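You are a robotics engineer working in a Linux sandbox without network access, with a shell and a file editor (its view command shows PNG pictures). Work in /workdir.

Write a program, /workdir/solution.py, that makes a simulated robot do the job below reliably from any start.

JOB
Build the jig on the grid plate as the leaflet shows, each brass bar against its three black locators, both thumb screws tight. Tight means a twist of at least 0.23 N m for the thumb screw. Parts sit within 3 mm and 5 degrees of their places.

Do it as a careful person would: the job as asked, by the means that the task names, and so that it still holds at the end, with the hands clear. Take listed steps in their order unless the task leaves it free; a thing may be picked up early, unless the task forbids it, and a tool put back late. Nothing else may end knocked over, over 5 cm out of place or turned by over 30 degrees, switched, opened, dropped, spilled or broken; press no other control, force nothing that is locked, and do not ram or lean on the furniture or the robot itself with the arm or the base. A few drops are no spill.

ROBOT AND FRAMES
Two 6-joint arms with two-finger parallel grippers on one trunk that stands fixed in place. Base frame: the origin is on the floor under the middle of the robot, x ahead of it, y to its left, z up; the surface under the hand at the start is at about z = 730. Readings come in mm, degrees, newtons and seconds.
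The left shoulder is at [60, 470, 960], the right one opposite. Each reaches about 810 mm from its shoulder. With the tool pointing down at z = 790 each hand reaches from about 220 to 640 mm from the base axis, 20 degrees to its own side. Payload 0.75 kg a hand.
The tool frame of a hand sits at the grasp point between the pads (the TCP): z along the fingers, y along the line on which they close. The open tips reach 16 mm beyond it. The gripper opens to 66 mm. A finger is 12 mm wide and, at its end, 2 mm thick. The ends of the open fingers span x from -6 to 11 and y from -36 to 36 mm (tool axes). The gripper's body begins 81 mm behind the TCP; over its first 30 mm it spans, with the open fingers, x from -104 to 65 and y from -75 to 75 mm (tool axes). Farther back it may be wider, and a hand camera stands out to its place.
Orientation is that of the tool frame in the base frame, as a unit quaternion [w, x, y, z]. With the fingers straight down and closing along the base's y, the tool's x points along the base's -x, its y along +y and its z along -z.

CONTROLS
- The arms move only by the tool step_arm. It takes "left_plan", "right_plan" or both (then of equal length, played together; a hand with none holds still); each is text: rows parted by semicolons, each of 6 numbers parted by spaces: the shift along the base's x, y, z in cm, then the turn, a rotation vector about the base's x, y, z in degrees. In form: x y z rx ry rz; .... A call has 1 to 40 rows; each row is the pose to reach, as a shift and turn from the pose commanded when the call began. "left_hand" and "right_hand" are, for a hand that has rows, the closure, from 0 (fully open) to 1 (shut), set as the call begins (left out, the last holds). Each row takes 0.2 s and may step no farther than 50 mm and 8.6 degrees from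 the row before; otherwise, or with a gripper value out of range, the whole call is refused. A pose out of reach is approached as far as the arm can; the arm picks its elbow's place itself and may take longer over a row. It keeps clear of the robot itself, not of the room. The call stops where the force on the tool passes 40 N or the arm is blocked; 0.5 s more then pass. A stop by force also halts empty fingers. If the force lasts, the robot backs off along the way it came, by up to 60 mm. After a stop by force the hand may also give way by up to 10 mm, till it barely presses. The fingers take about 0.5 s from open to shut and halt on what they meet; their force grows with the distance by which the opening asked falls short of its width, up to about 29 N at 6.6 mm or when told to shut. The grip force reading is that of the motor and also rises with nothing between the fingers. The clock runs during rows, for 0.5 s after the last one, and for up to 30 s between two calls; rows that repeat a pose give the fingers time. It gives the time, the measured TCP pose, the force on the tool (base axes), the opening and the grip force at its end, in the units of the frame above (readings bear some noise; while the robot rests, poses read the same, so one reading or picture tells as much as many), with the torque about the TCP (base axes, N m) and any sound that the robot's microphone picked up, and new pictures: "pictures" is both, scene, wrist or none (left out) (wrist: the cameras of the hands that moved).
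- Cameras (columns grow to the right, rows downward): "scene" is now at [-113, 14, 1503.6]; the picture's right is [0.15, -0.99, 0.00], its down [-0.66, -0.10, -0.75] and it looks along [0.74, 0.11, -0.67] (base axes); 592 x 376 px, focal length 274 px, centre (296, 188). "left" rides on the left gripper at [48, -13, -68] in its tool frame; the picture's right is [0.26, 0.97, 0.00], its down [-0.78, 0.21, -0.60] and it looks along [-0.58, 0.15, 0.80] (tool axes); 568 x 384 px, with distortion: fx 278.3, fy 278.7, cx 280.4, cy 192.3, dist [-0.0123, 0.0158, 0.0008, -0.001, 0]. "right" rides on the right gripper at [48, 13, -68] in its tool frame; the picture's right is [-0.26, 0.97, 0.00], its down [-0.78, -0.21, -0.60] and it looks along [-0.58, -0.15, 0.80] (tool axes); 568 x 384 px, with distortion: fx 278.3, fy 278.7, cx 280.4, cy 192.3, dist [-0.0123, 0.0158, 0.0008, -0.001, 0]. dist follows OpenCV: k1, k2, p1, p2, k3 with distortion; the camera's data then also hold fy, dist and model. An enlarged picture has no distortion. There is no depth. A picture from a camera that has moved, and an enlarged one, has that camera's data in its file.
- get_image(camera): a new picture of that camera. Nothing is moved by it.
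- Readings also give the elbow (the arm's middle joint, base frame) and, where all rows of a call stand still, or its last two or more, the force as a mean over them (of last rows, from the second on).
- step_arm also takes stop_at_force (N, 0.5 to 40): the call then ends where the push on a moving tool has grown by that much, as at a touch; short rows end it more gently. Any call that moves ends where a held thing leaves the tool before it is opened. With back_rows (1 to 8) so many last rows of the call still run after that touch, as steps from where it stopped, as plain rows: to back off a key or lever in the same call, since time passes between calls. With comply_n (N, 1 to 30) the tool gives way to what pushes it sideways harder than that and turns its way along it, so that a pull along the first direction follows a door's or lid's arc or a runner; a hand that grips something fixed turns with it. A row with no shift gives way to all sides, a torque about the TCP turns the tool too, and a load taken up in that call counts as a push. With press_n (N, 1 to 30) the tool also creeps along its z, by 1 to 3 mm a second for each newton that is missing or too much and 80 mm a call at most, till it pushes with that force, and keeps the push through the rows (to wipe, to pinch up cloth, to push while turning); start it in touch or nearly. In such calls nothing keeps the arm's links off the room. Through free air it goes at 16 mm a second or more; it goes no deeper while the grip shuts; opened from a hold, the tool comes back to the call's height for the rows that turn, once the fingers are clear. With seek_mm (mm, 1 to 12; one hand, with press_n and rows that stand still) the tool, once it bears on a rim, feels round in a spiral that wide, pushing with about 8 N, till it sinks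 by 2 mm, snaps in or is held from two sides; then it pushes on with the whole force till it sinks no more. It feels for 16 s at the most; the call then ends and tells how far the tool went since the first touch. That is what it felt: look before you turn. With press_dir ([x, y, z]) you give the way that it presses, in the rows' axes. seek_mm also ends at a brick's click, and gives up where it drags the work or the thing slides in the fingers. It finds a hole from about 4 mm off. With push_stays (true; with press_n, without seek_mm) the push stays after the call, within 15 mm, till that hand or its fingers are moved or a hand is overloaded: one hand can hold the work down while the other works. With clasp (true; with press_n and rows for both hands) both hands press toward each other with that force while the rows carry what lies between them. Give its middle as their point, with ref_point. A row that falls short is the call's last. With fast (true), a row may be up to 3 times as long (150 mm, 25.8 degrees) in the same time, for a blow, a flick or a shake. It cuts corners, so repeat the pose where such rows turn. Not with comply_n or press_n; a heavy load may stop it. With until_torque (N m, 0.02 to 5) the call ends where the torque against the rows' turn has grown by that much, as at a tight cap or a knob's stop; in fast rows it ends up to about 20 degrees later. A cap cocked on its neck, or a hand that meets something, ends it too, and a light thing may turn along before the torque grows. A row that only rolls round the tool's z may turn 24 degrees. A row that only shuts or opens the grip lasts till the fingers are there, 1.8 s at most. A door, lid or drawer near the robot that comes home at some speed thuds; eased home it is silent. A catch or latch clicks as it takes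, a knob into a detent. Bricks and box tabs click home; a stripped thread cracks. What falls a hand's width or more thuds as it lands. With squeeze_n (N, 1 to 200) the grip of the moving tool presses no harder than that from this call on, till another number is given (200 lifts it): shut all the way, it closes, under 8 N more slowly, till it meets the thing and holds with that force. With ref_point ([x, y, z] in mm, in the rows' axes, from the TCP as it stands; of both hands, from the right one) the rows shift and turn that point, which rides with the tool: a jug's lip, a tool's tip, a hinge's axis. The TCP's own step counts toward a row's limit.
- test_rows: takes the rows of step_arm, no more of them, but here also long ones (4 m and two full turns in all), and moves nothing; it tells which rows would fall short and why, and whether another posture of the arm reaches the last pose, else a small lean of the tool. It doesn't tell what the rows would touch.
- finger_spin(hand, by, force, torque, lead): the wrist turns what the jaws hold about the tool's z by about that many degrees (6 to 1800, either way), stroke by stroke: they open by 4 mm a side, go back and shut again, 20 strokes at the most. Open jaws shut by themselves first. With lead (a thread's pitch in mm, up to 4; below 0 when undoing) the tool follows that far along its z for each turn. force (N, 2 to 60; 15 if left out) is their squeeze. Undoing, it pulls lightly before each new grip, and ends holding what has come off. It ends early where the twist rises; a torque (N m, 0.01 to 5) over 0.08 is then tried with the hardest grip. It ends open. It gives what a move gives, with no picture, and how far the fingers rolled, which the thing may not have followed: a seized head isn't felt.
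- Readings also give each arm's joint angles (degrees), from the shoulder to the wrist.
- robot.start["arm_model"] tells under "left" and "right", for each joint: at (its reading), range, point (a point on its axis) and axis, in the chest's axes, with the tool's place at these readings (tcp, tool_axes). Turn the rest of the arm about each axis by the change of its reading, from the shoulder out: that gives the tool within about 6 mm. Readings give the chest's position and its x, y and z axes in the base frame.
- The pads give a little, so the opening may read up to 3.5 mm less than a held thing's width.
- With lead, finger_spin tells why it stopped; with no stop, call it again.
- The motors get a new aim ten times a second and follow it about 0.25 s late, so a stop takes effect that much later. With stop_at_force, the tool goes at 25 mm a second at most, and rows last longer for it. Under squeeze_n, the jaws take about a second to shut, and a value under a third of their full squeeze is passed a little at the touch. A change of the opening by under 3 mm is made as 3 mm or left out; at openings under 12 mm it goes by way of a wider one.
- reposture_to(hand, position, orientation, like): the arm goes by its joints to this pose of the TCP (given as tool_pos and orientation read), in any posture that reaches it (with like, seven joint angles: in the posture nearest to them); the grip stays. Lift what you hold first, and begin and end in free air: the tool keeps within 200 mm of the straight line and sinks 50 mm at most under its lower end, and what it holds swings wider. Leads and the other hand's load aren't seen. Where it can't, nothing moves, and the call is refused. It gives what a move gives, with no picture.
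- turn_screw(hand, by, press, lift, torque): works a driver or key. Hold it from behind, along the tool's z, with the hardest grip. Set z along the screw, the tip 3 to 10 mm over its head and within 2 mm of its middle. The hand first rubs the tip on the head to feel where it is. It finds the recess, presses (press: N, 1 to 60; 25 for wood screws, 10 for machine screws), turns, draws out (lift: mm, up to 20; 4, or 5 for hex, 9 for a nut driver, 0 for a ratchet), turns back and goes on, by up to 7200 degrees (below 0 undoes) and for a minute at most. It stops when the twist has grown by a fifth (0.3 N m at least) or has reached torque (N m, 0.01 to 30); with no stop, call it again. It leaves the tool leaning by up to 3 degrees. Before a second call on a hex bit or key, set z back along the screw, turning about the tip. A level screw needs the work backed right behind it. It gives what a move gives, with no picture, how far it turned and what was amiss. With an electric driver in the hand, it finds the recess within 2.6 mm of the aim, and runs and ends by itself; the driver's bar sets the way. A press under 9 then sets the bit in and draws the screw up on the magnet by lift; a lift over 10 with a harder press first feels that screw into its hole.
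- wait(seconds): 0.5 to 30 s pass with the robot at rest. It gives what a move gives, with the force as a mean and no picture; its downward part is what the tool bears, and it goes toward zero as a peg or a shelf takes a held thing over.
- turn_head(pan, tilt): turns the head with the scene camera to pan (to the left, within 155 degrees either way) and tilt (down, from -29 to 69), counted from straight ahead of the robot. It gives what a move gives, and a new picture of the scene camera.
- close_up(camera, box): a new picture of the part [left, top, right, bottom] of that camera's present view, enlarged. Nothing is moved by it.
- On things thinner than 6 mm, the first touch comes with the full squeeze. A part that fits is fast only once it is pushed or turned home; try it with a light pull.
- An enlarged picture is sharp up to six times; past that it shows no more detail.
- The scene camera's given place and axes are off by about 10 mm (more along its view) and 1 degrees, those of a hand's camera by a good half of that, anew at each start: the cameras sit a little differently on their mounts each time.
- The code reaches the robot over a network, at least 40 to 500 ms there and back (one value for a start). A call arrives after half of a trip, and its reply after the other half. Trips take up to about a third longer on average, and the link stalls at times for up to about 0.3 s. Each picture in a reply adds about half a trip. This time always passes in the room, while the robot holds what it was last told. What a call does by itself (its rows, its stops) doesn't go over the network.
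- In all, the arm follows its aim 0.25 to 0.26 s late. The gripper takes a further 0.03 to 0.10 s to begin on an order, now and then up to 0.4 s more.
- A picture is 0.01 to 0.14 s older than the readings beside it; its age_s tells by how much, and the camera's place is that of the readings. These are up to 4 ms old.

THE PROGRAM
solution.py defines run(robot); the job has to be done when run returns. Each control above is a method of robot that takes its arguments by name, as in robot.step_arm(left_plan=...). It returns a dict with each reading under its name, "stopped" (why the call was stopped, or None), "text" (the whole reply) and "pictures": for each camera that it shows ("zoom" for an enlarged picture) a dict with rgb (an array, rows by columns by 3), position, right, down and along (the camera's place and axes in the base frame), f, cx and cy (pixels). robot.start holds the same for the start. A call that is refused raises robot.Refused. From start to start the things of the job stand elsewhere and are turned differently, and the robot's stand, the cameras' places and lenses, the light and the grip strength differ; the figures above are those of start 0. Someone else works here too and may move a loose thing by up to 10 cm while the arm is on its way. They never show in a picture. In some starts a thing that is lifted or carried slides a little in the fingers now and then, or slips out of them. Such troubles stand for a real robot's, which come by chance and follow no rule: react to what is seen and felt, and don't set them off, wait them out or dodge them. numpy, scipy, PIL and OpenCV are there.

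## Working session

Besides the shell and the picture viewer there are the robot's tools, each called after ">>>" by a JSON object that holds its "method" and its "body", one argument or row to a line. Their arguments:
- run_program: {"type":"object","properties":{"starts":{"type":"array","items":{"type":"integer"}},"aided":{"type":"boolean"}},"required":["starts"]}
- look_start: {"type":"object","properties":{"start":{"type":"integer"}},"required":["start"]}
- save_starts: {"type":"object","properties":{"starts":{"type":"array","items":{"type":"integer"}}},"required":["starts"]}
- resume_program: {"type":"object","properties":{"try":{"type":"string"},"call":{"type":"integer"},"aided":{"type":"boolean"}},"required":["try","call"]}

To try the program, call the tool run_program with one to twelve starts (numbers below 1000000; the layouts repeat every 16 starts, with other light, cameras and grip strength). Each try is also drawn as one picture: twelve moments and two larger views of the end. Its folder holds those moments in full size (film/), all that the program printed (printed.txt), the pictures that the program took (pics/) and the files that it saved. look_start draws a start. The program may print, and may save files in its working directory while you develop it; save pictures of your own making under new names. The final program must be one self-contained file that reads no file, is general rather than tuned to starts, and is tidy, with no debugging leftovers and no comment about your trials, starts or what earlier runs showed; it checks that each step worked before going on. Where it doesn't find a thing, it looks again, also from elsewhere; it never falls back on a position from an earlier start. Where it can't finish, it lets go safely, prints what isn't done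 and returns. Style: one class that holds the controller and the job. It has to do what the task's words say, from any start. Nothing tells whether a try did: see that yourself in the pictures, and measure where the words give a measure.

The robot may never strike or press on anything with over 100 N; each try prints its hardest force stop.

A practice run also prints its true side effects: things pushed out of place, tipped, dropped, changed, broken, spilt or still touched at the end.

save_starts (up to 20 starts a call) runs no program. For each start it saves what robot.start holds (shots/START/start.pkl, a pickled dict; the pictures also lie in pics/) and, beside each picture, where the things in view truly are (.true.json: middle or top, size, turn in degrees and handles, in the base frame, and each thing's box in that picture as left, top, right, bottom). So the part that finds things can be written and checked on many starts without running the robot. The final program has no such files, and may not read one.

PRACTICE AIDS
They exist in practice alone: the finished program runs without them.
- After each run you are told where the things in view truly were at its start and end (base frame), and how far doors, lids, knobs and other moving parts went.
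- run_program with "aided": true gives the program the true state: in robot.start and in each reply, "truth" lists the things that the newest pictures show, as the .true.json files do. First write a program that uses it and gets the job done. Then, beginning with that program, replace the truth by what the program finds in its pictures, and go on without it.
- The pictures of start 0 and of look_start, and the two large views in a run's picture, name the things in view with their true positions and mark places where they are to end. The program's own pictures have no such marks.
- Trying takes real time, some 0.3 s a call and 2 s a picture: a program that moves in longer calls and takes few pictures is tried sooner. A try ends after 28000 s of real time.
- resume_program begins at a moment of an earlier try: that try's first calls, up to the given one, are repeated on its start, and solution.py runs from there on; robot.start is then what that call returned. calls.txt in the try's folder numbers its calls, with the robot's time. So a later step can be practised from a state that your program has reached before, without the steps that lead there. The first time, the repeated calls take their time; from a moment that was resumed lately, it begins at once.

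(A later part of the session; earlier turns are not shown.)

```bash
cd /workdir; cat src/c_vision.py src/d_finder.py
```

```text
# ---------------------------------------------------------------- pictures

def camera_pose(picture):
    left, _, right = np.linalg.svd(np.transpose([picture[axis] for axis in ("right", "down", "along")]))
    return frame(left @ right, picture["position"])


def make_view(picture, pose, white=np.ones(3)):
    """A picture without lens distortion, scaled so that the plate's grey is 1, and its camera."""
    rgb, f, centre = picture["rgb"], picture["f"], np.array([picture["cx"], picture["cy"]])
    if picture.get("dist") is not None and np.any(picture["dist"]):
        ideal, real = (np.array([[f, 0, centre[0]], [0, fy, centre[1]], [0, 0, 1]]) for fy in (f, picture["fy"]))
        rgb = cv2.undistort(rgb, real, np.asarray(picture["dist"], float), None, ideal)
    return Record(rgb=(rgb / white).astype(np.float32), f=f, centre=centre, pose=pose, blockers=[])


def project(view, points):
    local = (points - view.pose[:3, 3]) @ view.pose[:3, :3]
    return local[..., :2] / np.maximum(local[..., 2:], 5) * view.f + view.centre


def rays(view, pixels):
    flat = (np.asarray(pixels) - view.centre) / view.f
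    return unit(np.concatenate([flat, np.ones_like(flat[..., :1])], -1)) @ view.pose[:3, :3].T


def on_level(view, pixels, z):
    ray = rays(view, pixels)
    return view.pose[:3, 3] + ray * ((z - view.pose[2, 3]) / ray[..., 2])[..., None]


def in_picture(view, pixels, margin):
    return ((pixels > margin) & (pixels < np.array(view.rgb.shape[1::-1]) - 1 - margin)).all(-1)


def sample(image, pixels):
    grid = pixels.reshape(len(pixels), -1, 2).astype(np.float32)
    values = cv2.remap(image, grid, None, cv2.INTER_LINEAR, borderMode=cv2.BORDER_REPLICATE)
    return values.reshape(pixels.shape[:-1] + image.shape[2:])


def hole_blobs(view):
    """Middles of the dark round spots on a bright ground."""
    grey = cv2.GaussianBlur(view.rgb.mean(2), (0, 0), 0.6)
    ground = cv2.morphologyEx(grey, cv2.MORPH_CLOSE, np.ones((35, 35), np.uint8))
    ratio = grey / (ground + 1e-3)
    _, labels, stats, _ = cv2.connectedComponentsWithStats((ratio < 0.58).astype(np.uint8))
    bright, found = 0.35 * np.percentile(ground, 98), []
    for label, (x, y, w, h, area) in enumerate(stats):
        if not 6 <= area <= 900 or not in_picture(view, np.array([[x, y], [x + w, y + h]]), 2).all():
            continue
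        window = np.s_[y - 2:y + h + 2, x - 2:x + w + 2]
        spot = cv2.dilate((labels[window] == label).astype(np.uint8), np.ones((3, 3)))
        m = cv2.moments((ramp(ratio[window], 0.85, 0.55) * spot).astype(np.float32))
        spread = np.sqrt(max(m["mu20"] * m["mu02"] - m["mu11"] ** 2, 1e-9)) / m["m00"]
        if ground[window].mean() > bright and m["m00"] > 0.85 * 4 * np.pi * spread:
            found.append((x - 2 + m["m10"] / m["m00"], y - 2 + m["m01"] / m["m00"]))
    return np.reshape(found, (-1, 2))


def match_holes(view, blobs, holes, pose, gates):
    """Moves the camera till the holes lie on the blobs: its pose and the pairs of indices."""
    tree, trial = cKDTree(blobs), Record(**{**vars(view), "pose": pose})
    lens = np.array([[view.f, 0, view.centre[0]], [0, view.f, view.centre[1]], [0, 0, 1]])
    for gate in gates:
        gap, nearest = tree.query(project(trial, holes))
        used = np.flatnonzero(gap < gate)
        if len(used) < 6:
            return pose, used[:0], used[:0]
        back = inverse(trial.pose)
        turn, shift = cv2.solvePnPRefineLM(holes[used], blobs[nearest[used]], lens, None,
                                           cv2.Rodrigues(back[:3, :3])[0], back[:3, 3:].copy())
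        trial.pose = inverse(frame(cv2.Rodrigues(turn)[0], shift.ravel()))
    return trial.pose, used, nearest[used]


def locate_grid(view, height):
    """The camera's pose over the plate, given its rough pose over a level plate at that height."""
    blobs = hole_blobs(view)
    if len(blobs) < 20:
        return None
    spots = on_level(view, blobs, height)
    tree, best = cKDTree(spots), (0, None)
    for middle in spots:
        ways = spots[abs(length(spots - middle) - 60) < 5] - middle
        for way in ways:
            plate = frame(spin(2, heading(way)), middle)
            stripe = sample(view.rgb, project(view, carry(plate, np.transpose(mesh([-78], range(-90, 91, 20), [0])))))
            score = np.sum(tree.query(carry(plate, PLATE_HOLES))[0] < 6) + 5 * likeness(stripe, "red").mean()
            best = max(best, (score, plate), key=lambda pair: pair[0])
    if best[0] < 30:
        return None
    pose = match_holes(view, blobs, PLATE_HOLES, inverse(best[1]) @ view.pose, (8, 5, 3, 2))[0]
    pose, used, _ = match_holes(view, blobs, HOLES, pose, (6, 4, 2, 1.5))
    return pose if len(used) >= 28 else None


def search_holes(view, blobs):
    """The camera pose, some degrees from the view's, that best explains which holes are seen."""
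    eye, tree, trials = view.pose[:3, 3], cKDTree(blobs), []
    toward, seen = unit(PLATE_HOLES - eye), rays(view, blobs)
    for ray in seen[np.argsort(length(blobs - np.median(blobs, 0)))[:6]]:
        for hole in toward[toward @ ray > np.cos(14 * DEG)]:
            for roll in np.arange(-12, 13, 3) * DEG:
                turn = Rotation.from_rotvec(hole * roll) * Rotation.from_rotvec(np.cross(ray, hole))
                pose = nudged(view.pose, np.r_[0, 0, 0, turn.as_rotvec()])
                gaps = tree.query(project(Record(**{**vars(view), "pose": pose}), PLATE_HOLES))[0]
                trials.append((np.exp(-gaps ** 2 / 30).sum(), pose))
    best = (-np.inf, view.pose)
    for _, pose in sorted(trials, key=lambda trial: -trial[0])[:50]:
        pose = match_holes(view, blobs, PLATE_HOLES, pose, (7, 5, 4, 3, 2))[0]
        pixels = project(Record(**{**vars(view), "pose": pose}), HOLES)
        met = tree.query(pixels)[0] < 2
        blank = in_picture(view, pixels, 6) & (sample(view.rgb, pixels).mean(1) > 0.4 * np.percentile(view.rgb, 95))
        score = met.sum() - np.sum(blank & ~met) - length(pose[:3, 3] - eye) / 15
        best = max(best, (score, pose), key=lambda pair: pair[0])
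    return best[1]


def outline(view, pieces, pose):
    """Points on the visible outline of each piece, with their outward normals in the picture."""
    eye, found = view.pose[:3, 3], []
    for index, piece in enumerate(pieces):
        corners = carry(pose, piece.points)
        pixels = project(view, corners)
        hull = cv2.convexHull(pixels.astype(np.float32), returnPoints=False)[:, 0]
        sides = pixels[np.roll(hull, -1)] - pixels[hull]
        way = np.r_[0, np.cumsum(length(sides))]
        marks = np.arange(0.5, way[-1], max(2.0, way[-1] / 90))
        side = np.searchsorted(way, marks) - 1
        share = ((marks - way[side]) / (way[side + 1] - way[side]))[:, None]
        points = corners[hull[side]] * (1 - share) + corners[np.roll(hull, -1)[side]] * share
        normals = unit(sides[side]) @ [[0, -1], [1, 0]]
        shown = in_picture(view, project(view, points), 5)
        shown &= ~hidden(eye, points, [(pieces[:index] + pieces[index + 1:], pose)])
        found.append((points[shown], normals[shown], np.full(shown.sum(), index)))
    points, normals, owner = (np.concatenate(column) for column in zip(*found))
    shown = ~hidden(eye, points, view.blockers, 0.4)
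    return points[shown], normals[shown], owner[shown]


def find_edges(view, pixels, normals, colours, reach):
    """Along each normal, the offset of the likeliest edge of a thing of that colour, and its weight."""
    steps = np.arange(-reach - 4, reach + 4.1, 0.5)
    lines = pixels[:, None] + steps[:, None] * normals[:, None]
    across = normals[:, None] @ [[0, 1], [-1, 0]]
    profile = sum(sample(view.rgb, lines + k * across) for k in (-1, 0, 1)) / 3
    slope = length(gaussian_filter1d(profile, 1.6, axis=1, order=1))
    contrast = slope / np.sqrt(profile.mean(2) + 0.1)
    member = np.zeros_like(slope)
    for colour in set(colours):
        member[colours == colour] = likeness(profile[colours == colour], colour)
    inside, outside = np.roll(member, 4, 1), np.roll(member, -4, 1)
    weight = ramp(contrast, 0.004, 0.012) * contrast / (contrast + 0.015) * (0.1 + 0.9 * inside) * (1 - 0.5 * outside)
    before, after = np.roll(slope, 1, 1), np.roll(slope, -1, 1)
    weight *= (slope >= before) & (slope > after) & (abs(steps) <= reach)
    rows, best = np.arange(len(pixels)), np.argmax(weight / (1 + (2 * steps / reach) ** 2), 1)
    fine = 0.25 * (after - before)[rows, best] / np.maximum((2 * slope - before - after)[rows, best], 1e-9)
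    return steps[best] + np.clip(fine, -0.25, 0.25), weight[rows, best]


def fit_shape(pieces, pose, views, prior, reaches=(8, 5, 3, 2)):
    """Moves the pieces till their outlines lie on the edges in the views.

    Each view brings its blockers; prior(pose) gives further residuals in units of their spread.
    Returns the pose and how well its outline is borne out, from 0 to 1.
    """
    colours, support = np.array([piece.colour for piece in pieces]), 0.0
    for reach in reaches:
        rows, offsets, weights = [], [], []
        for view in views:
            points, normals, owner = outline(view, pieces, pose)
            if len(points) > 5:
                pixels = project(view, points)
                offset, weight = find_edges(view, pixels, normals, colours[owner], reach)
                pull = np.transpose([((project(view, points + 0.1 * axis) - pixels) * normals).sum(1) * 10
                                     for axis in (X, Y, Z)])
                rows.append(np.c_[pull, np.cross(points - pose[:3, 3], pull)])
                offsets.append(offset)
                weights.append(weight)
        if not rows:
            return pose, 0.0
        rows, offsets, weights = map(np.concatenate, (rows, offsets, weights))
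        strain = prior(pose)
        sizes = np.array([0.1] * 3 + [0.003] * 3)
        bend = np.transpose([(prior(nudged(pose, step)) - strain) / step.sum() for step in np.diag(sizes)])
        damping = np.diag([1 / 15] * 3 + [1 / 0.3] * 3) ** 2
        step = np.zeros(6)
        for spread in np.geomspace(reach, reach / 5, 4):
            trust = weights / (1 + ((offsets - rows @ step) / spread) ** 2) ** 2 / max(reach / 2, 1) ** 2
            step = np.linalg.solve(rows.T @ (trust[:, None] * rows) + bend.T @ bend + damping,
                                   rows.T @ (trust * offsets) - bend.T @ strain)
        pose = nudged(pose, step)
        support = np.mean(np.minimum(2.5 * weights, 1) * np.exp(-(offsets - rows @ step) ** 2))
    return pose, support


def hue_saturation_value(rgb):
    red, green, blue = np.moveaxis(rgb, -1, 0)
    value = np.maximum(np.maximum(red, green), blue)
    hue = np.arctan2(np.sqrt(3) * (green - blue), 2 * red - green - blue) / DEG
    return hue, (value - np.minimum(np.minimum(red, green), blue)) / (value + 0.04), value


# Middle and half width of the hue, and the saturation below which it counts for nothing.
PAINTS = {"blue": (223, 12, 0.45), "green": (131, 28, 0.25), "red": (0, 9, 0.42), "orange": (23, 8, 0.56),
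          "brass": (44, 9, 0.5)}


def likeness(rgb, colour):
    """From 0 to 1, how far these pixels have that colour."""
    hue, saturation, value = hue_saturation_value(rgb)
    if colour == "finger":
        return ramp(value, 0.7, 0.5)
    if colour == "black":
        return ramp(value, 0.52, 0.42) * ramp(saturation * (value + 0.04), 0.1, 0.06)
    if colour == "steel":
        return ramp(saturation, 0.25, 0.16) * ramp(value, 0.25, 0.42)
    middle, width, least = PAINTS[colour]
    return ramp(abs(wrap(hue - middle, 360)), width + 5, width) * ramp(saturation, least, least + 0.12)


# ---------------------------------------------------------------- finding parts

def crop(view, point, reach):
    """The part of the view within reach of a point, at about a pixel to the millimetre."""
    sharp = view.f / max((point - view.pose[:3, 3]) @ view.pose[:3, 2], 40)
    scale = min(1.0, 1.1 / sharp)
    half = int(reach * sharp * scale)
    centre = (view.centre - np.round(project(view, point))) * scale + half
    rgb = view.rgb if scale > 0.7 else cv2.GaussianBlur(view.rgb, (0, 0), 0.4 / scale)
    rgb = cv2.warpAffine(rgb, np.c_[scale * np.eye(2), centre - scale * view.centre], (2 * half, 2 * half))
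    return Record(rgb=rgb, f=view.f * scale, centre=centre, pose=view.pose, blockers=view.blockers)


def weigh_colours(view, colours):
    """Gives the view, for each colour, how far each pixel speaks for (1) or against (-1) a part of it."""
    shape, eye = view.rgb.shape[:2], view.pose[:3, 3]
    view.ways = rays(view, np.dstack(np.meshgrid(range(shape[1]), range(shape[0]))))
    ways = view.ways.reshape(-1, 3)
    depth, which = cast(eye, ways, FIXTURES, ORIGIN)
    spots = eye + ways * np.minimum(depth, 3000)[:, None]
    ground = np.array([piece.colour for piece in FIXTURES] + ["none"])[which]
    level = spots[:, 2] > np.array([piece.points[:, 2].max() for piece in FIXTURES] + [0])[which] - 0.1
    value, expected = view.rgb.max(2).ravel(), np.zeros(len(ways), np.float32)
    for face in [(ground == name) & (level == top) for name in ("grey", "white") for top in (False, True)]:
        expected[face] = np.percentile(value[face], 60) if face.any() else 0
    to_hole = cKDTree(np.vstack([HOLES, BLOCK_HOLES])).query(spots, distance_upper_bound=12)[0]
    marks = {"black": (ground == "black") | (to_hole < 6), "steel": (ground == "black") | (to_hole < 6),
             "red": distance(spots, [([STRIPE], ORIGIN)], 1.0) < 0,
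             "blue": (ground == "grey") & (to_hole < 9.5), "brass": (ground == "grey") & (to_hole < 9.5)}
    blind = (value == 0) | (ground == "leaflet") | (ground == "none")
    for pieces, pose in view.blockers:
        if pieces is not FIXTURES:
            reach = cast(eye, ways, pieces, pose, 1.0)[0]
            blind |= (reach < depth) & (pieces[0].colour == "finger")
            depth = np.minimum(depth, reach)
    view.depth, view.evidence = depth.reshape(shape), {}
    smooth, patch = cv2.GaussianBlur(view.rgb, (0, 0), 0.6), np.ones((5, 5), np.uint8)
    painted = np.max([likeness(smooth, colour) for colour in PAINTS], 0)
    for colour in colours:
        evidence = likeness(smooth, colour)
        against = 1 - 0.6 * painted
        if colour == "steel":
            expected = expected.reshape(shape)
            low, high = cv2.erode(expected, patch), cv2.dilate(expected, patch)
            plain = np.where(high == 0, 0, ramp(value.reshape(shape) / (low + 1e-3), 0.7, 0.88))
            shady = (high > 0) & (low < 0.8 * high) | (high > 0) & ~level.reshape(shape)
            against *= np.where(shady, 1 - 0.85 * evidence, 1)
            evidence = evidence * (1 - plain) * ~shady
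        evidence = evidence - (1 - evidence) * against
        marked = cv2.dilate(marks.get(colour, blind).reshape(shape).astype(np.uint8), patch[:3, :3]) > 0
        view.evidence[colour] = np.where(blind.reshape(shape) | marked & (evidence > -0.5), 0, evidence).astype(np.float32)
    return view


def attitudes(kind):
    """Turns in which a part may rest, each with a name and how unlikely it is."""
    if not kind.is_round:
        level = [(spin(2, yaw), "level", 0.0) for yaw in np.arange(0, 180, 7.5) * DEG]
        rolled = [(spin(2, yaw) @ spin(0, roll * DEG), "askew", 0.12) for yaw in np.arange(0, 180, 15) * DEG
                  for roll in (-30, 30, 90, -90)]
        return level + rolled
    slopes = [(78, 0.0), (100, 0.04), (58, 0.06), (35, 0.08)] if kind is SCREW else [
        (90, 0.02), (112, 0.03), (70, 0.05), (16, 0.05), (42, 0.1)]
    askew = [(spin(2, yaw) @ spin(1, slope * DEG), "askew", cost) for slope, cost in slopes
             for yaw in np.arange(0, 360, 12 if kind is SCREW else 20 if slope > 20 else 45) * DEG]
    return [(np.eye(3), "level", 0.0), (spin(0, np.pi), "inverted", 0.02)] + askew


def stamp_search(kind, view, pixel, depth, slack):
    """Lays the part's outline in each attitude over the evidence near a pixel; best fits first."""
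    eye, found = view.pose[:3, 3], []
    middle = eye + rays(view, pixel) * depth
    half = int(kind.radius * view.f / ((middle - eye) @ view.pose[:3, 2]) * 1.15) + 4
    size = (2 * (half + slack) + 1,) * 2
    move = np.c_[np.eye(2), half + slack - np.asarray(pixel, float)]
    colours = {piece.colour for piece in kind.pieces}
    patches = {colour: cv2.warpAffine(view.evidence[colour], move, size) for colour in colours}
    for turn, stance, cost in attitudes(kind):
        pose = frame(turn, middle - turn @ kind.middle)
        stamps = {colour: np.zeros((2 * half + 1,) * 2, np.float32) for colour in colours}
        for piece in sorted(kind.pieces, key=lambda piece: -length(carry(pose, [piece.middle])[0] - eye)):
            hull = cv2.convexHull(((project(view, carry(pose, piece.points)) - pixel + half) * 16).astype(np.int32))
            for colour in colours:
                cv2.fillConvexPoly(stamps[colour], hull, float(colour == piece.colour), shift=4)
        stamps[kind.colour] -= 0.25 * (cv2.dilate(stamps[kind.colour], np.ones((7, 7))) - stamps[kind.colour])
        score = sum(cv2.matchTemplate(patches[colour] + (colour != kind.colour) * np.float32(0.4),
                                      stamps[colour], cv2.TM_CCORR) for colour in colours)
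        _, best, _, place = cv2.minMaxLoc(score)
        found.append((best * (1 - cost), turn, stance, cost, pixel + np.array(place) - slack))
    return sorted(found, key=lambda entry: -entry[0])


def rest_gap(kind, pose, supports):
    return distance(carry(pose, kind.skin), supports, 12.0).min()


def lay_down(kind, turn, view, pixel, supports):
    """The pose in which the part, brought down along the pixel's ray, first touches a support."""
    ray = rays(view, pixel)
    heights = np.arange(75, TABLE_TOP, -1.5)
    middles = view.pose[:3, 3] + ray * ((heights - view.pose[2, 3]) / min(ray[2], -0.1))[:, None]
    poses = frame(turn, middles - turn @ kind.middle)
    gaps = distance(carry(poses, kind.skin[::2]), supports, 2.0).min(1)
    free = np.flatnonzero(gaps[:np.argmax(np.r_[gaps < -3.5, True])] > -0.7)
    return poses[free[-1] if len(free) else 0]


def stance_prior(kind, start, stance, supports):
    """What is known of a resting part, as residuals for fit_shape."""
    def prior(pose):
        lean = (pose[:3, 2] - start[:3, 2]) / (25 * DEG if stance == "askew" else 0.5 * DEG)
        if stance == "seated":
            return np.r_[lean, (pose[:3, 3] - start[:3, 3]) / 1.0]
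        return np.r_[lean, rest_gap(kind, pose, supports) / 1.0]
    return prior


def coverage(kind, pose, view):
    """The evidence under the part, in square mm, the area that it shows, and where."""
    pixels = project(view, carry(pose, kind.skin))
    low, high = np.maximum(pixels.min(0) - 4, 0).astype(int), np.maximum(pixels.max(0) + 6, 1).astype(int)
    window = np.s_[low[1]:high[1], low[0]:high[0]]
    shape = view.depth[window].shape
    if min(shape) < 3:
        return 0.0, 1.0, window, np.zeros(shape, bool)
    depth, which = cast(view.pose[:3, 3], view.ways[window].reshape(-1, 3), kind.pieces, pose)
    which = np.where(depth.reshape(shape) < view.depth[window] + 1.5, which.reshape(shape), -1)
    total = sum((view.evidence[piece.colour][window][which == index] + 0.4 * (piece.colour != kind.colour)).sum()
                for index, piece in enumerate(kind.pieces))
    rim = (cv2.dilate((which >= 0).astype(np.uint8), np.ones((7, 7))) > 0) & (which < 0)
    total -= 0.5 * np.maximum(view.evidence[kind.colour][window][rim], 0).sum()
    pixel_area = ((pose[:3, 3] - view.pose[:3, 3]) @ view.pose[:3, 2] / view.f) ** 2
    return total * pixel_area, max(np.sum(which >= 0), 1) * pixel_area, window, which >= 0


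def locate(kind, view, coarse, pixel, supports, slack=14, guesses=()):
    """The part that best explains the evidence near a pixel of the coarse view, fitted to the sharp one."""
    depth = length(on_level(coarse, pixel, -10) - coarse.pose[:3, 3])
    if guesses:
        depth = length(carry(guesses[0].pose, [kind.middle])[0] - coarse.pose[:3, 3])
    stamps, starts = stamp_search(kind, coarse, pixel, depth, slack), []
    for rank, (score, turn, stance, cost, place) in enumerate(stamps):
        fresh = all(turn[:, 2] @ pose[:3, 2] < 0.9 or stance != other for pose, other, _ in starts)
        if fresh and score >= 0.7 * stamps[0][0] and (len(starts) < 3 or stance != "askew"):
            starts.append((lay_down(kind, turn, coarse, place, supports), stance, cost))
    if kind.is_round:
        holes = BLOCK_HOLES + [0, 0, 19] if kind is SCREW else HOLES
        misses = length(project(coarse, holes + kind.middle) - stamps[0][4])
        starts += [(frame(origin=hole), "seated", -0.03) for hole in holes[misses < 7]]
    starts += [(guess.pose, guess.stance, guess.cost) for guess in guesses]
    scale, found = max(1.0, 0.6 * view.f / coarse.f), []
    for start, stance, cost in starts:
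        pose, support = fit_shape(kind.pieces, start, [view], stance_prior(kind, start, stance, supports),
                                  (5 * scale, 3 * scale, 2 * scale, 2))
        total, area, _, _ = coverage(kind, pose, coarse)
        found.append(Record(kind=kind, pose=pose, stance=stance, cost=cost, support=support, fill=total / area,
                            area=area, score=max(total, 1) * (0.6 + support) * (1 - cost)))
    return max(found, key=lambda part: part.score, default=None)


def take_out(part, view):
    """Removes a part that has been found from the view's evidence."""
    _, _, window, mask = coverage(part.kind, part.pose, view)
    if mask.any():
        mask = cv2.dilate(mask.astype(np.uint8), np.ones((4, 4))) > 0
        for colour, evidence in view.evidence.items():
            evidence[window][mask] = -0.3 if colour == part.kind.colour else -0.05


def find_parts(view, wanted, known, supports):
    """Looks all over the view for so many parts of each kind, besides the known ones."""
    weigh_colours(view, {piece.colour for kind, _ in wanted for piece in kind.pieces})
    found = []
    for part in known:
        take_out(part, view)
    for kind, count in wanted:
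        size = int(0.8 * kind.width * view.f / length(view.pose[:3, 3])) | 1
        tried, hits = np.ones(view.depth.shape, np.float32), []
        for _ in range(count + 4):
            strength = cv2.blur(np.maximum(view.evidence[kind.colour], 0), (size, size)) * tried
            _, peak, _, pixel = cv2.minMaxLoc(strength)
            if peak < 0.2 or sum(part.fill > 0.55 for part in hits) >= count:
                break
            part = locate(kind, view, view, np.array(pixel), supports, int(kind.radius * 0.6) + 4)
            cv2.circle(tried, pixel, size // 2, 0, -1)
            if part and part.fill > 0.2 and part.support > 0.35:
                hits.append(part)
                take_out(part, view)
        found += sorted(hits, key=lambda part: -part.score)[:count]
    return found
```

```bash
cd /workdir; cat src/m_control.py; cat dev/build.sh; cat solution.py
```

```text
class Failed(Exception):
    """A step did not work; the caller may try it again."""


class JigBuilder:
    """Drives the arms, finds the parts and builds the jig."""

    PARK = np.array([-25, -28, 118, 0, 90, -25]) * DEG
    ERROR_SPREAD = np.r_[np.array([1, 1, 1, 3, 3, 5]) * DEG, 20, 20, 20, np.array([0.5, 0.5, 2]) * DEG,
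                         5, 5, 5, [0.4 * DEG] * 3]

    def __init__(self, robot):
        self.robot = robot
        self.reply = robot.start
        self.arms = [self.make_arm(name, sign) for name, sign in (("left", -1), ("right", 1))]
        self.scene = None
        self.parts = []

    def make_arm(self, name, sign):
        start = self.robot.start
        shoulder = np.add(start["arm_model"][name]["point"][1], start["chest position"])
        arm = Record(name=name, sign=sign, shoulder=shoulder, mount=frame(origin=shoulder), zero=np.zeros(6),
                     tip=np.eye(4), errors=np.zeros(18), sightings=[], white=None, way=np.zeros(6), held=None)
        self.read(arm)
        arm.aim = arm.q + sag_and_friction(sign, arm.q)[0]
        arm.lens = arm.given_lens = inverse(self.tool(arm)) @ camera_pose(start["pictures"][name])
        return arm

    # ------------------------------------------------------------ moving

    def read(self, arm):
        """Takes the joint angles from the last reply, refined by the tool pose that it gives."""
        q = np.array(self.reply[arm.name + "_joint angles"])[READ_JOINTS] * DEG
        turn = Rotation.from_quat(np.roll(self.reply[arm.name + "_orientation"], -1)).as_matrix()
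        miss = twist_to(frame(turn, self.reply[arm.name + "_tool_pos"] - arm.shoulder), forward(arm.sign, q))
        weights = 1 / np.array([0.12] * 3 + [0.001] * 3)
        rows = np.vstack([jacobian(arm.sign, q) * weights[:, None], np.eye(6) / 0.0007])
        arm.q = q + np.linalg.lstsq(rows, np.r_[miss * weights, np.zeros(6)], rcond=None)[0]
        arm.opening = max(self.reply[arm.name + "_gripper_width"], 0.0)

    @staticmethod
    def tool_at(arm, q):
        return arm.mount @ forward(arm.sign, q + arm.zero) @ arm.tip

    def tool(self, arm):
        return self.tool_at(arm, arm.q)

    @staticmethod
    def joints_for(arm, pose):
        return backward(arm.sign, inverse(arm.mount) @ pose @ inverse(arm.tip)) - arm.zero

    @staticmethod
    def joint_room(arm, q):
        """How far the joints are from their limits and from a straight elbow or wrist."""
        room = np.minimum(np.minimum(q, q + arm.zero) - JOINT_LOW, JOINT_HIGH - q)
        return room.min(-1)

    def send(self, arm, aims, opening=None, **options):
        """Plays joint aims as rows, cut finer where they are too long; says whether all went through."""
        start, rows, last = forward(arm.sign, arm.aim), [], arm.aim
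        for aim in aims:
            step = twist_to(forward(arm.sign, aim), forward(arm.sign, last))
            count = 1 + int(max(length(step[:3]) / 46, length(step[3:]) / (7.9 * DEG)))
            rows += list(np.linspace(last, aim, count + 1)[1:])
            last = aim
        if len(rows) > 40:
            half = len(rows) // 2
            return self.send(arm, rows[:half], opening) and self.send(arm, rows[half:], **options)
        twists = [twist_to(forward(arm.sign, row), start) / [10, 10, 10, DEG, DEG, DEG] for row in rows]
        options[arm.name + "_plan"] = ";".join(" ".join("%.4f" % value for value in twist) for twist in twists)
        if opening is not None:
            options[arm.name + "_hand"] = float(np.clip(1 - opening / 66, 0, 1))
        self.reply = self.robot.step_arm(**options)
        self.read(arm)
        arm.aim = last
        whole = not self.reply["stopped"] and "out of reach" not in self.reply["text"]
        if not whole:
            arm.aim, arm.way = arm.q + sag_and_friction(arm.sign, arm.q)[0], np.zeros(6)
        return whole

    def follow(self, arm, path, hold=0, learn=0.7, **options):
        """Runs through joint postures, with the aims leading by the sag and the friction."""
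        aims, last = [], arm.q
        for q in path:
            arm.way = np.where(abs(q - last) > 0.01 * DEG, np.sign(q - last), arm.way)
            sag, friction = sag_and_friction(arm.sign, q)
            aims.append(q + sag + arm.way * friction)
            last = q
        whole = self.send(arm, aims + aims[-1:] * hold, **options)
        if whole:
            arm.aim = arm.aim + learn * (arm.q - last)
        return whole

    def swing(self, arm, postures, pace=1.0, **options):
        """Goes through the postures, straight in the joints, starting and ending gently."""
        points = np.vstack([arm.q, *postures])
        fine = np.vstack([np.linspace(a, b, 8, endpoint=False) for a, b in zip(points, points[1:])] + [points[-1]])
        poses = forward(arm.sign, fine)
        steps = np.array([twist_to(b, a) for a, b in zip(poses, poses[1:])])
        cost = np.r_[0, np.cumsum(np.maximum(length(steps[:, :3]) / 40, length(steps[:, 3:]) / (7 * DEG)) + 1e-6)]
        count = int(cost[-1] / pace + 2.7)
        speed = np.minimum(np.minimum(np.arange(count) + 1, count - np.arange(count)) ** 1.5, 5)
        marks = np.cumsum(speed) / speed.sum() * cost[-1]
        return self.follow(arm, np.transpose([np.interp(marks, cost, joint) for joint in fine.T]), **options)

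    def line(self, arm, start, goal):
        """Postures along a straight move of the tool."""
        twist = twist_to(goal, start)
        count = 1 + int(max(length(twist[:3]) / 12, length(twist[3:]) / (6 * DEG)))
        return self.joints_for(arm, np.array([nudged(start, twist * (i + 1) / count) for i in range(count)]))

    def glide(self, arm, *goals, pace=0.4, **options):
        poses = [self.tool(arm), *goals]
        return self.swing(arm, [self.line(arm, a, b) for a, b in zip(poses, poses[1:])], pace, **options)

    # ------------------------------------------------------------ cameras

    def scene_view(self, region):
        """A sharp picture of the region (world points), pieced together from enlargements."""
        scene = self.scene
        pixels = project(scene, region)
        size = np.array(scene.rgb.shape[1::-1])
        zoom = int(np.clip(round(1050 / scene.f), 2, 6))
        low, high = np.maximum(np.floor(pixels.min(0)), 0), np.minimum(np.ceil(pixels.max(0)), size)
        tile = size // zoom
        counts = np.ceil((high - low) / (tile - 2)).astype(int)
        view = Record(f=scene.f * zoom, centre=(scene.centre - low) * zoom, pose=scene.pose,
                      rgb=np.zeros((*((high - low)[::-1] * zoom).astype(int), 3), np.float32))
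        for index in np.transpose(mesh(*map(range, counts))):
            corner = np.minimum(np.maximum(low + index * (tile - 2) - 1, 0), size - tile)
            reply = self.robot.close_up(camera="scene", box=[int(v) for v in (*corner, *(corner + tile))])
            piece = make_view(reply["pictures"]["zoom"], scene.pose, scene.white)
            scale = view.f / piece.f
            cv2.warpAffine(piece.rgb, np.c_[scale * np.eye(2), view.centre - scale * piece.centre],
                           view.rgb.shape[1::-1], view.rgb, cv2.INTER_LINEAR, cv2.BORDER_TRANSPARENT)
        view.blockers = []
        return view

    def hand_view(self, arm):
        """The hand camera's picture from the last reply."""
        tool = self.tool(arm)
        view = make_view(self.reply["pictures"][arm.name], tool @ arm.lens, 200 if arm.white is None else arm.white)
        view.blockers = [(finger_pieces(arm.opening) + finger_pieces(arm.opening, KNUCKLE), tool)]
        return view

    @staticmethod
    def plate_grey(view):
        spots = PLATE_HOLES + [-15, 0, 0]
        shown = in_picture(view, project(view, spots), 3) & (spots[:, 0] > -60)
        shown &= ~hidden(view.pose[:3, 3], spots, view.blockers, 2.0)
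        return np.median(sample(cv2.blur(view.rgb, (3, 3)), project(view, spots[shown])), (0,))

    def find_plate(self):
        """Finds the hole grid with the scene camera, which from then on stays as it is."""
        region = np.transpose(mesh([250, 830], [-600, 600], [730]))
        for pan, tilt in ((0, 48), (0, 42), (15, 50), (-15, 50)):
            picture = self.robot.turn_head(pan=pan, tilt=tilt)["pictures"]["scene"]
            self.scene = make_view(picture, camera_pose(picture))
            self.scene.white = np.full(3, 200.0)
            view = self.scene_view(region)
            pose = locate_grid(view, 730 - TABLE_TOP)
            if pose is not None:
                break
        else:
            raise Failed("the grid plate was not found")
        plate = view.pose @ inverse(pose)
        to_world = inverse(frame(spin(2, heading(plate[:3, 0])), plate[:3, 3]))
        for arm in self.arms:
            arm.mount = arm.first_mount = to_world @ arm.mount
        view.pose = self.scene.pose = pose
        grey = self.plate_grey(view)
        self.scene.white *= grey
        view.rgb /= grey
        return view

    def add_sighting(self, arm, view, search=False):
        """Pairs the holes in a hand camera's picture with the grid's and fits the arm's errors anew."""
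        holes = HOLES[in_picture(view, project(view, HOLES), -80 if search else 0)]
        blobs = hole_blobs(view)
        if len(blobs) < 8 or len(holes) < 8:
            return False
        start = search_holes(view, blobs) if search else view.pose
        _, used, paired = match_holes(view, blobs, holes, start, (5, 3, 1.5, 1))
        if len(used) < max(8, 0.5 * len(blobs)):
            return False
        arm.sightings.append((arm.q, holes[used], (blobs[paired] - view.centre) / view.f))
        postures = np.array([sighting[0] for sighting in arm.sightings])
        points, seen = (np.vstack([sighting[k] for sighting in arm.sightings]) for k in (1, 2))
        owner = np.concatenate([np.full(len(s[1]), index) for index, s in enumerate(arm.sightings)])

        def misfit(errors):
            values = errors * self.ERROR_SPREAD
            arm.zero, arm.mount = values[:6], nudged(arm.first_mount, values[6:12])
            arm.lens = inverse(arm.tip) @ nudged(arm.given_lens, values[12:])
            local = carry(inverse(self.tool_at(arm, postures) @ arm.lens)[owner], points[:, None])[:, 0]
            return np.r_[(local[:, :2] / local[:, 2:] - seen).ravel() * view.f / 0.5, errors]

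        arm.errors = least_squares(misfit, arm.errors, max_nfev=10).x
        misfit(arm.errors)
        return True

    def calibrate(self, arm):
        """Learns the arm's errors from views of the plate, and where its camera sees the fingers."""
        outward = heading(-arm.mount[:3, 3])
        fingers = []
        looks = [(30, 0, 22, 190), (60, -35, 20, 150), (40, 40, 30, 150), (0, 15, 45, 110), (20, -20, 40, 80),
                 (130, -65, 5, 150), (230, -10, 5, 190), (150, 65, 25, 170), (50, 0, 30, 70)]
        for index, (y, swing, tilt, distance) in enumerate(looks * 2):
            if index >= len(looks) and len(arm.sightings) >= 7:
                break
            distance += 30 * (index >= len(looks))
            options = []
            for extra in range(0, 25, 3):
                pose = pointing([-15, -arm.sign * y, 0], outward + arm.sign * swing * DEG, (tilt + extra) * DEG)
                options.append(self.joints_for(arm, pose @ frame(origin=(0, 0, -distance))))
            options = [q for q in options if self.joint_room(arm, q) > 4 * DEG]
            if not options or (len(arm.sightings) < 2 and distance < 140):
                continue
            self.swing(arm, [options[0]], hold=2, opening=66 if index % 2 == 0 else 50, pictures="wrist")
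            if self.add_sighting(arm, self.hand_view(arm), search=len(arm.sightings) < 3):
                fingers.append((self.reply["pictures"][arm.name], arm.opening, self.plate_grey(self.hand_view(arm))))
        if len(arm.sightings) < 5:
            raise Failed("the %s hand's camera does not find the plate" % arm.name)
        arm.white = 200 * np.median([grey for _, _, grey in fingers], 0)
        self.find_fingers(arm, fingers)

    def find_fingers(self, arm, pictures):
        poses = []
        for picture, opening, _ in pictures:
            view = make_view(picture, arm.lens, arm.white)
            view.blockers = [(finger_pieces(opening, [(z + 4, *rest) for z, *rest in FINGER[1:3]]), ORIGIN)]
            pose, support = fit_shape(finger_pieces(opening, FINGER[:2]), np.eye(4), [view],
                                      lambda pose: twist_to(pose, np.eye(4)) / ([2] * 3 + [0.2 * DEG] * 3), (9, 6, 3, 2, 2))
            poses.append(twist_to(pose, np.eye(4)))
            print('finger', poses[-1][:3].round(2), (poses[-1][3:]/DEG).round(2), round(support, 2))
        arm.tip = nudged(np.eye(4), np.median(poses, 0))
        arm.lens = inverse(arm.tip) @ arm.lens

#!/bin/sh
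cat /workdir/src/[a-z]_*.py > /workdir/dev/jig.py
import sys; sys.path.insert(0,'/workdir/dev')
from jig import *
import pickle, time
np.set_printoptions(precision=2,suppress=True,linewidth=200)
def run(robot):
    b=JigBuilder(robot); L,R=b.arms; log=[]
    b.swing(R,[b.PARK]); a=L
    T=pointing([540,60,850],-40*DEG,35*DEG); q0=b.joints_for(a,T)
    b.reply=robot.reposture_to(hand='left',position=[540,60,850],orientation=[float(v) for v in np.roll(Rotation.from_matrix(T[:3,:3]).as_quat(),1)]); b.read(a); a.aim=q0
    print(q0/DEG)
    def go(q,hold=2):
        b.send(a,[q]*(1+hold)); log.append((q.copy(),a.q.copy(),b.reply['clock']))
    wave=np.r_[np.arange(1,6),np.arange(4,-6,-1),np.arange(-4,1)]
    for j in range(6):
        for w in wave: go(q0+np.eye(6)[j]*w*[.2,.3,.3,.5,.3,.5][j]*DEG)
    for i in range(6): go(q0)
    rng=np.random.default_rng(1)
    for i in range(30):
        b.send(a,[q0+rng.uniform(-3,3,6)*DEG]*3); go(q0+rng.uniform(-.3,.3,6)*DEG,3); 
    pickle.dump((q0,log),open('out.pkl','wb'))
```

```bash
cd /workdir; cat dev/scenes.py dev/show.py dev/t11.py; ls runs shots; ls shots/0 shots/0/pics; ls runs/013_start5 runs/013_start5/pics | head -50
```

```text
from jig import *
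import pickle
PC={s:(520,-20) for s in range(16)}; PC.update({0:(570,-20),7:(570,30),13:(570,30),15:(570,30),10:(570,-70)})
NAME={'rest pad':'pad','locator':'locator','heel post':'post','brass bar':'bar','strap clamp':'strap'}
def load(s):
    L=pickle.load(open(f'/workdir/runs/00{7 if s<8 else 8}_start{s}/out.pkl','rb'))
    ps=[list(x['pictures'].values())[0] for x in L]; a,b=[make_view(p,camera_pose(p),200.) for p in ps[-2:]]
    w=int(a.centre[0]-b.centre[0]+b.rgb.shape[1]); v=Record(f=a.f,centre=a.centre,pose=a.pose,rgb=np.zeros((a.rgb.shape[0],w,3),np.float32),blockers=[])
    for p in (a,b): cv2.warpAffine(p.rgb,np.c_[np.eye(2),v.centre-p.centre],v.rgb.shape[1::-1],v.rgb,cv2.INTER_LINEAR,cv2.BORDER_TRANSPARENT)
    v.pose=locate_grid(v,762); v.rgb/=JigBuilder.plate_grey(v)
    T={}
    for x in L:
        for t in x['truth']: T[(t['name'],tuple(t['centre']))]=Record(kind=NAME.get(t['name'],t['name']),c=np.array(t['centre'])-[*PC[s],762],yaw=t['yaw'],tilt=t['tilt'])
    return v,list(T.values())
if __name__=='__main__':
    np.set_printoptions(precision=2,suppress=True,linewidth=200)
    S=[load(s) for s in range(16)]; pickle.dump(S,open('scenes.pkl','wb'))
    for s,(v,T) in enumerate(S):
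        B=hole_blobs(v); d=cKDTree(B).query(project(v,HOLES))[0]; txt='%2d n%d %.2f'%(s,(d<1.5).sum(),d[d<1.5].mean())
        def col(P): 
            c=np.median(sample(v.rgb,project(v,np.array(P,float).reshape(-1,3))),0); return ' %4d/%.2f/%.2f'%hue_saturation_value(c)
        for k,up in (('pad',12),('post',20),('locator',19),('bar',8),('strap',6)):
            P=[t.c+[0,0,up]+([18*np.cos(t.yaw*DEG),18*np.sin(t.yaw*DEG),0] if k=='strap' else 0) for t in T if t.kind==k and t.tilt==0]; txt+=' '+k[:3]+col(P)
        print(txt,'tab',col([[-140,y,-32] for y in range(-400,400,50)]),'wood',col([[150,y,-20] for y in range(-300,300,50)]),'wh',col([[-61,y,-6] for y in (220,280,-220,-280)]),'red',col([[-78,0,0]]))
    out=[]
    for s in (3,8):
        v=S[s][0]; im=cv2.resize(np.clip(v.rgb*170,0,255).astype(np.uint8),None,fx=1.6,fy=1.6)
        for (x,y,z,c) in FIXTURES: cv2.polylines(im,[((project(v,np.array([[x[0],y[0],z[1]],[x[1],y[0],z[1]],[x[1],y[1],z[1]],[x[0],y[1],z[1]]]))+.5)*1.6-.5).round().astype(np.int32)],True,(255,0,255))
        out.append(im[:560,:1750])
    cv2.imwrite('../pics/a.png',np.vstack(out)[...,::-1])
from jig import *
def draw(v,parts,z=1.5,gain=170,col=(255,0,255)):
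    im=cv2.resize(np.clip(v.rgb*gain,0,255).astype(np.uint8),None,fx=z,fy=z)
    for p in parts:
        pts=outline(v,p.kind.pieces,p.pose)[0]
        for u in (project(v,pts)+.5)*z-.5: cv2.circle(im,tuple(u.round().astype(int)),0 if z<1.8 else 1,col,-1)
    return im
from show import *
import pickle,time,sys
np.set_printoptions(precision=1,suppress=True,linewidth=200)
S=pickle.load(open('scenes.pkl','rb')); ims=[]
K={'pad':PAD,'locator':LOCATOR,'post':POST,'bar':BAR,'strap':STRAP}
for s in map(int,sys.argv[1:]):
    v,T=S[s]; sup=[(FIXTURES,ORIGIN)]; v.blockers=sup; t=time.time()
    P=find_parts(v,[(k,k.count) for k in KINDS],[],sup)
    txt='%d n=%d %.1fs'%(s,len(P),time.time()-t)
    for t in T:
        k=K.get(t.kind)
        if k is None or not in_picture(v,project(v,t.c),12): continue
        c=[(length(carry(p.pose,[[0,0,(k.top+k.foot)/2]])[0]-t.c),p) for p in P if p.kind is k]
        if not c: txt+=' | MISS %s'%t.kind; continue
        d,p=min(c,key=lambda x:x[0]); tilt=np.arccos(p.pose[2,2].clip(-1,1))/DEG
        if d>3 or abs(tilt-t.tilt)>8 or p.fill<.5: txt+=' | %s %s d%.0f tilt %d/%d f%.2f s%.2f'%(t.kind,t.c[:2],d,tilt,t.tilt,p.fill,p.support)
    txt+=' ||'+''.join(' %s %s %d f%.2f s%.2f;'%(p.kind.name[-4:],p.pose[:3,3].round().astype(int),np.arccos(p.pose[2,2].clip(-1,1))/DEG,p.fill,p.support) for p in P if p.kind is SCREW or (p.kind is BALL or p.kind is RED_PIN) and p.fill<.5)
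    print(txt,flush=True); ims.append(draw(v,P,1.5)[30:600,:1680])
cv2.imwrite('../pics/a.png',np.vstack(ims[:3])[...,::-1])
runs:
002_start1
003_start0
004_start0
005_start0
006_start0
007_start0
007_start1
007_start2
007_start3
007_start4
007_start5
007_start6
007_start7
008_start10
008_start11
008_start12
008_start13
008_start14
008_start15
008_start8
008_start9
009_start3
010_start0
010_start5
010_start7
011_start12
011_start3
012_start0
012_start5
012_start7
013_start5
013_start7
014_start5
014_start7

shots:
0
1
10
11
12
13
14
15
2
3
4
5
6
7
8
9
shots/0:
pics
start.pkl

shots/0/pics:
000_left.json
000_left.png
000_left.true.json
000_right.json
000_right.png
000_right.true.json
000_scene.json
000_scene.png
000_scene.true.json
runs/013_start5:
calls.txt
film
film.png
out.pkl
pics
printed.txt
solution.py

runs/013_start5/pics:
000_left.json
000_left.png
000_right.json
000_right.png
000_scene.json
000_scene.png
004_scene.json
004_scene.png
005_zoom.json
005_zoom.png
006_zoom.json
006_zoom.png
007_zoom.json
007_zoom.png
008_zoom.json
008_zoom.png
009_zoom.json
009_zoom.png
010_zoom.json
010_zoom.png
011_scene.json
011_scene.png
012_left.json
012_left.png
013_left.json
013_left.png
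015_left.json
015_left.png
016_left.json
016_left.png
018_left.json
018_left.png
019_left.json
019_left.png
021_left.json
021_left.png
022_left.json
022_left.png
024_left.json
024_left.png
```

View /workdir/start0/pics/000_scene.png

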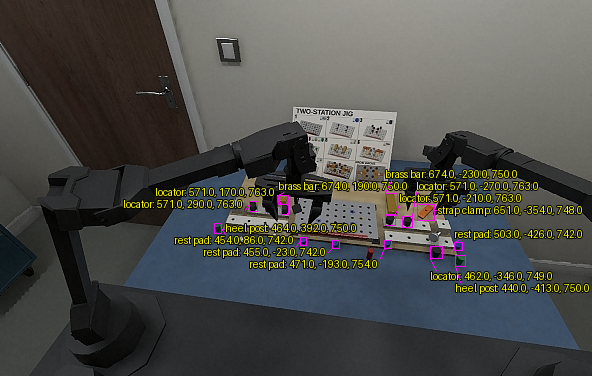

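```bash
cd /workdir/dev; ./build.sh; python3 t11.py 0 3 4
```

```text
0 n=19 4.0s | pad [-115.   -3.] d8 tilt 80/0 f0.86 s0.72 | pad [-116.  106.] d2 tilt 17/0 f0.91 s0.86 | post [-106.  412.] d24 tilt 91/0 f0.75 s0.82 || crew [ -94 -314   37] 34 f0.58 s0.55;
3 n=20 3.2s | pad [-160.   64.] d2 tilt 12/0 f0.97 s0.87 | pad [-125.  217.] d2 tilt 12/0 f0.93 s0.89 | locator [  1. 190.] d9 tilt 74/0 f0.64 s0.86 | locator [-117.  273.] d8 tilt 72/0 f0.71 s0.71 | locator [-32. 331.] d2 tilt 0/16 f0.81 s0.71 || crew [ -35 -385   -3] 101 f0.50 s0.54; crew [-124  354  -13] 98 f0.55 s0.37;
4 n=17 4.4s | pad [-108.  243.] d8 tilt 82/0 f0.75 s0.76 | pad [-117.  373.] d2 tilt 17/0 f0.84 s0.82 | locator [-32. 243.] d2 tilt 0/15 f0.67 s0.73 | pad [-155.  -46.] d2 tilt 14/0 f0.95 s0.88 | pad [-124. -292.] d2 tilt 15/0 f0.90 s0.90 | locator [ -95. -181.] d2 tilt 8/0 f0.77 s0.86 | locator [   1. -250.] d9 tilt 75/0 f0.57 s0.87 | locator [ -28. -325.] d81 tilt 75/15 f0.57 s0.87 ||
```

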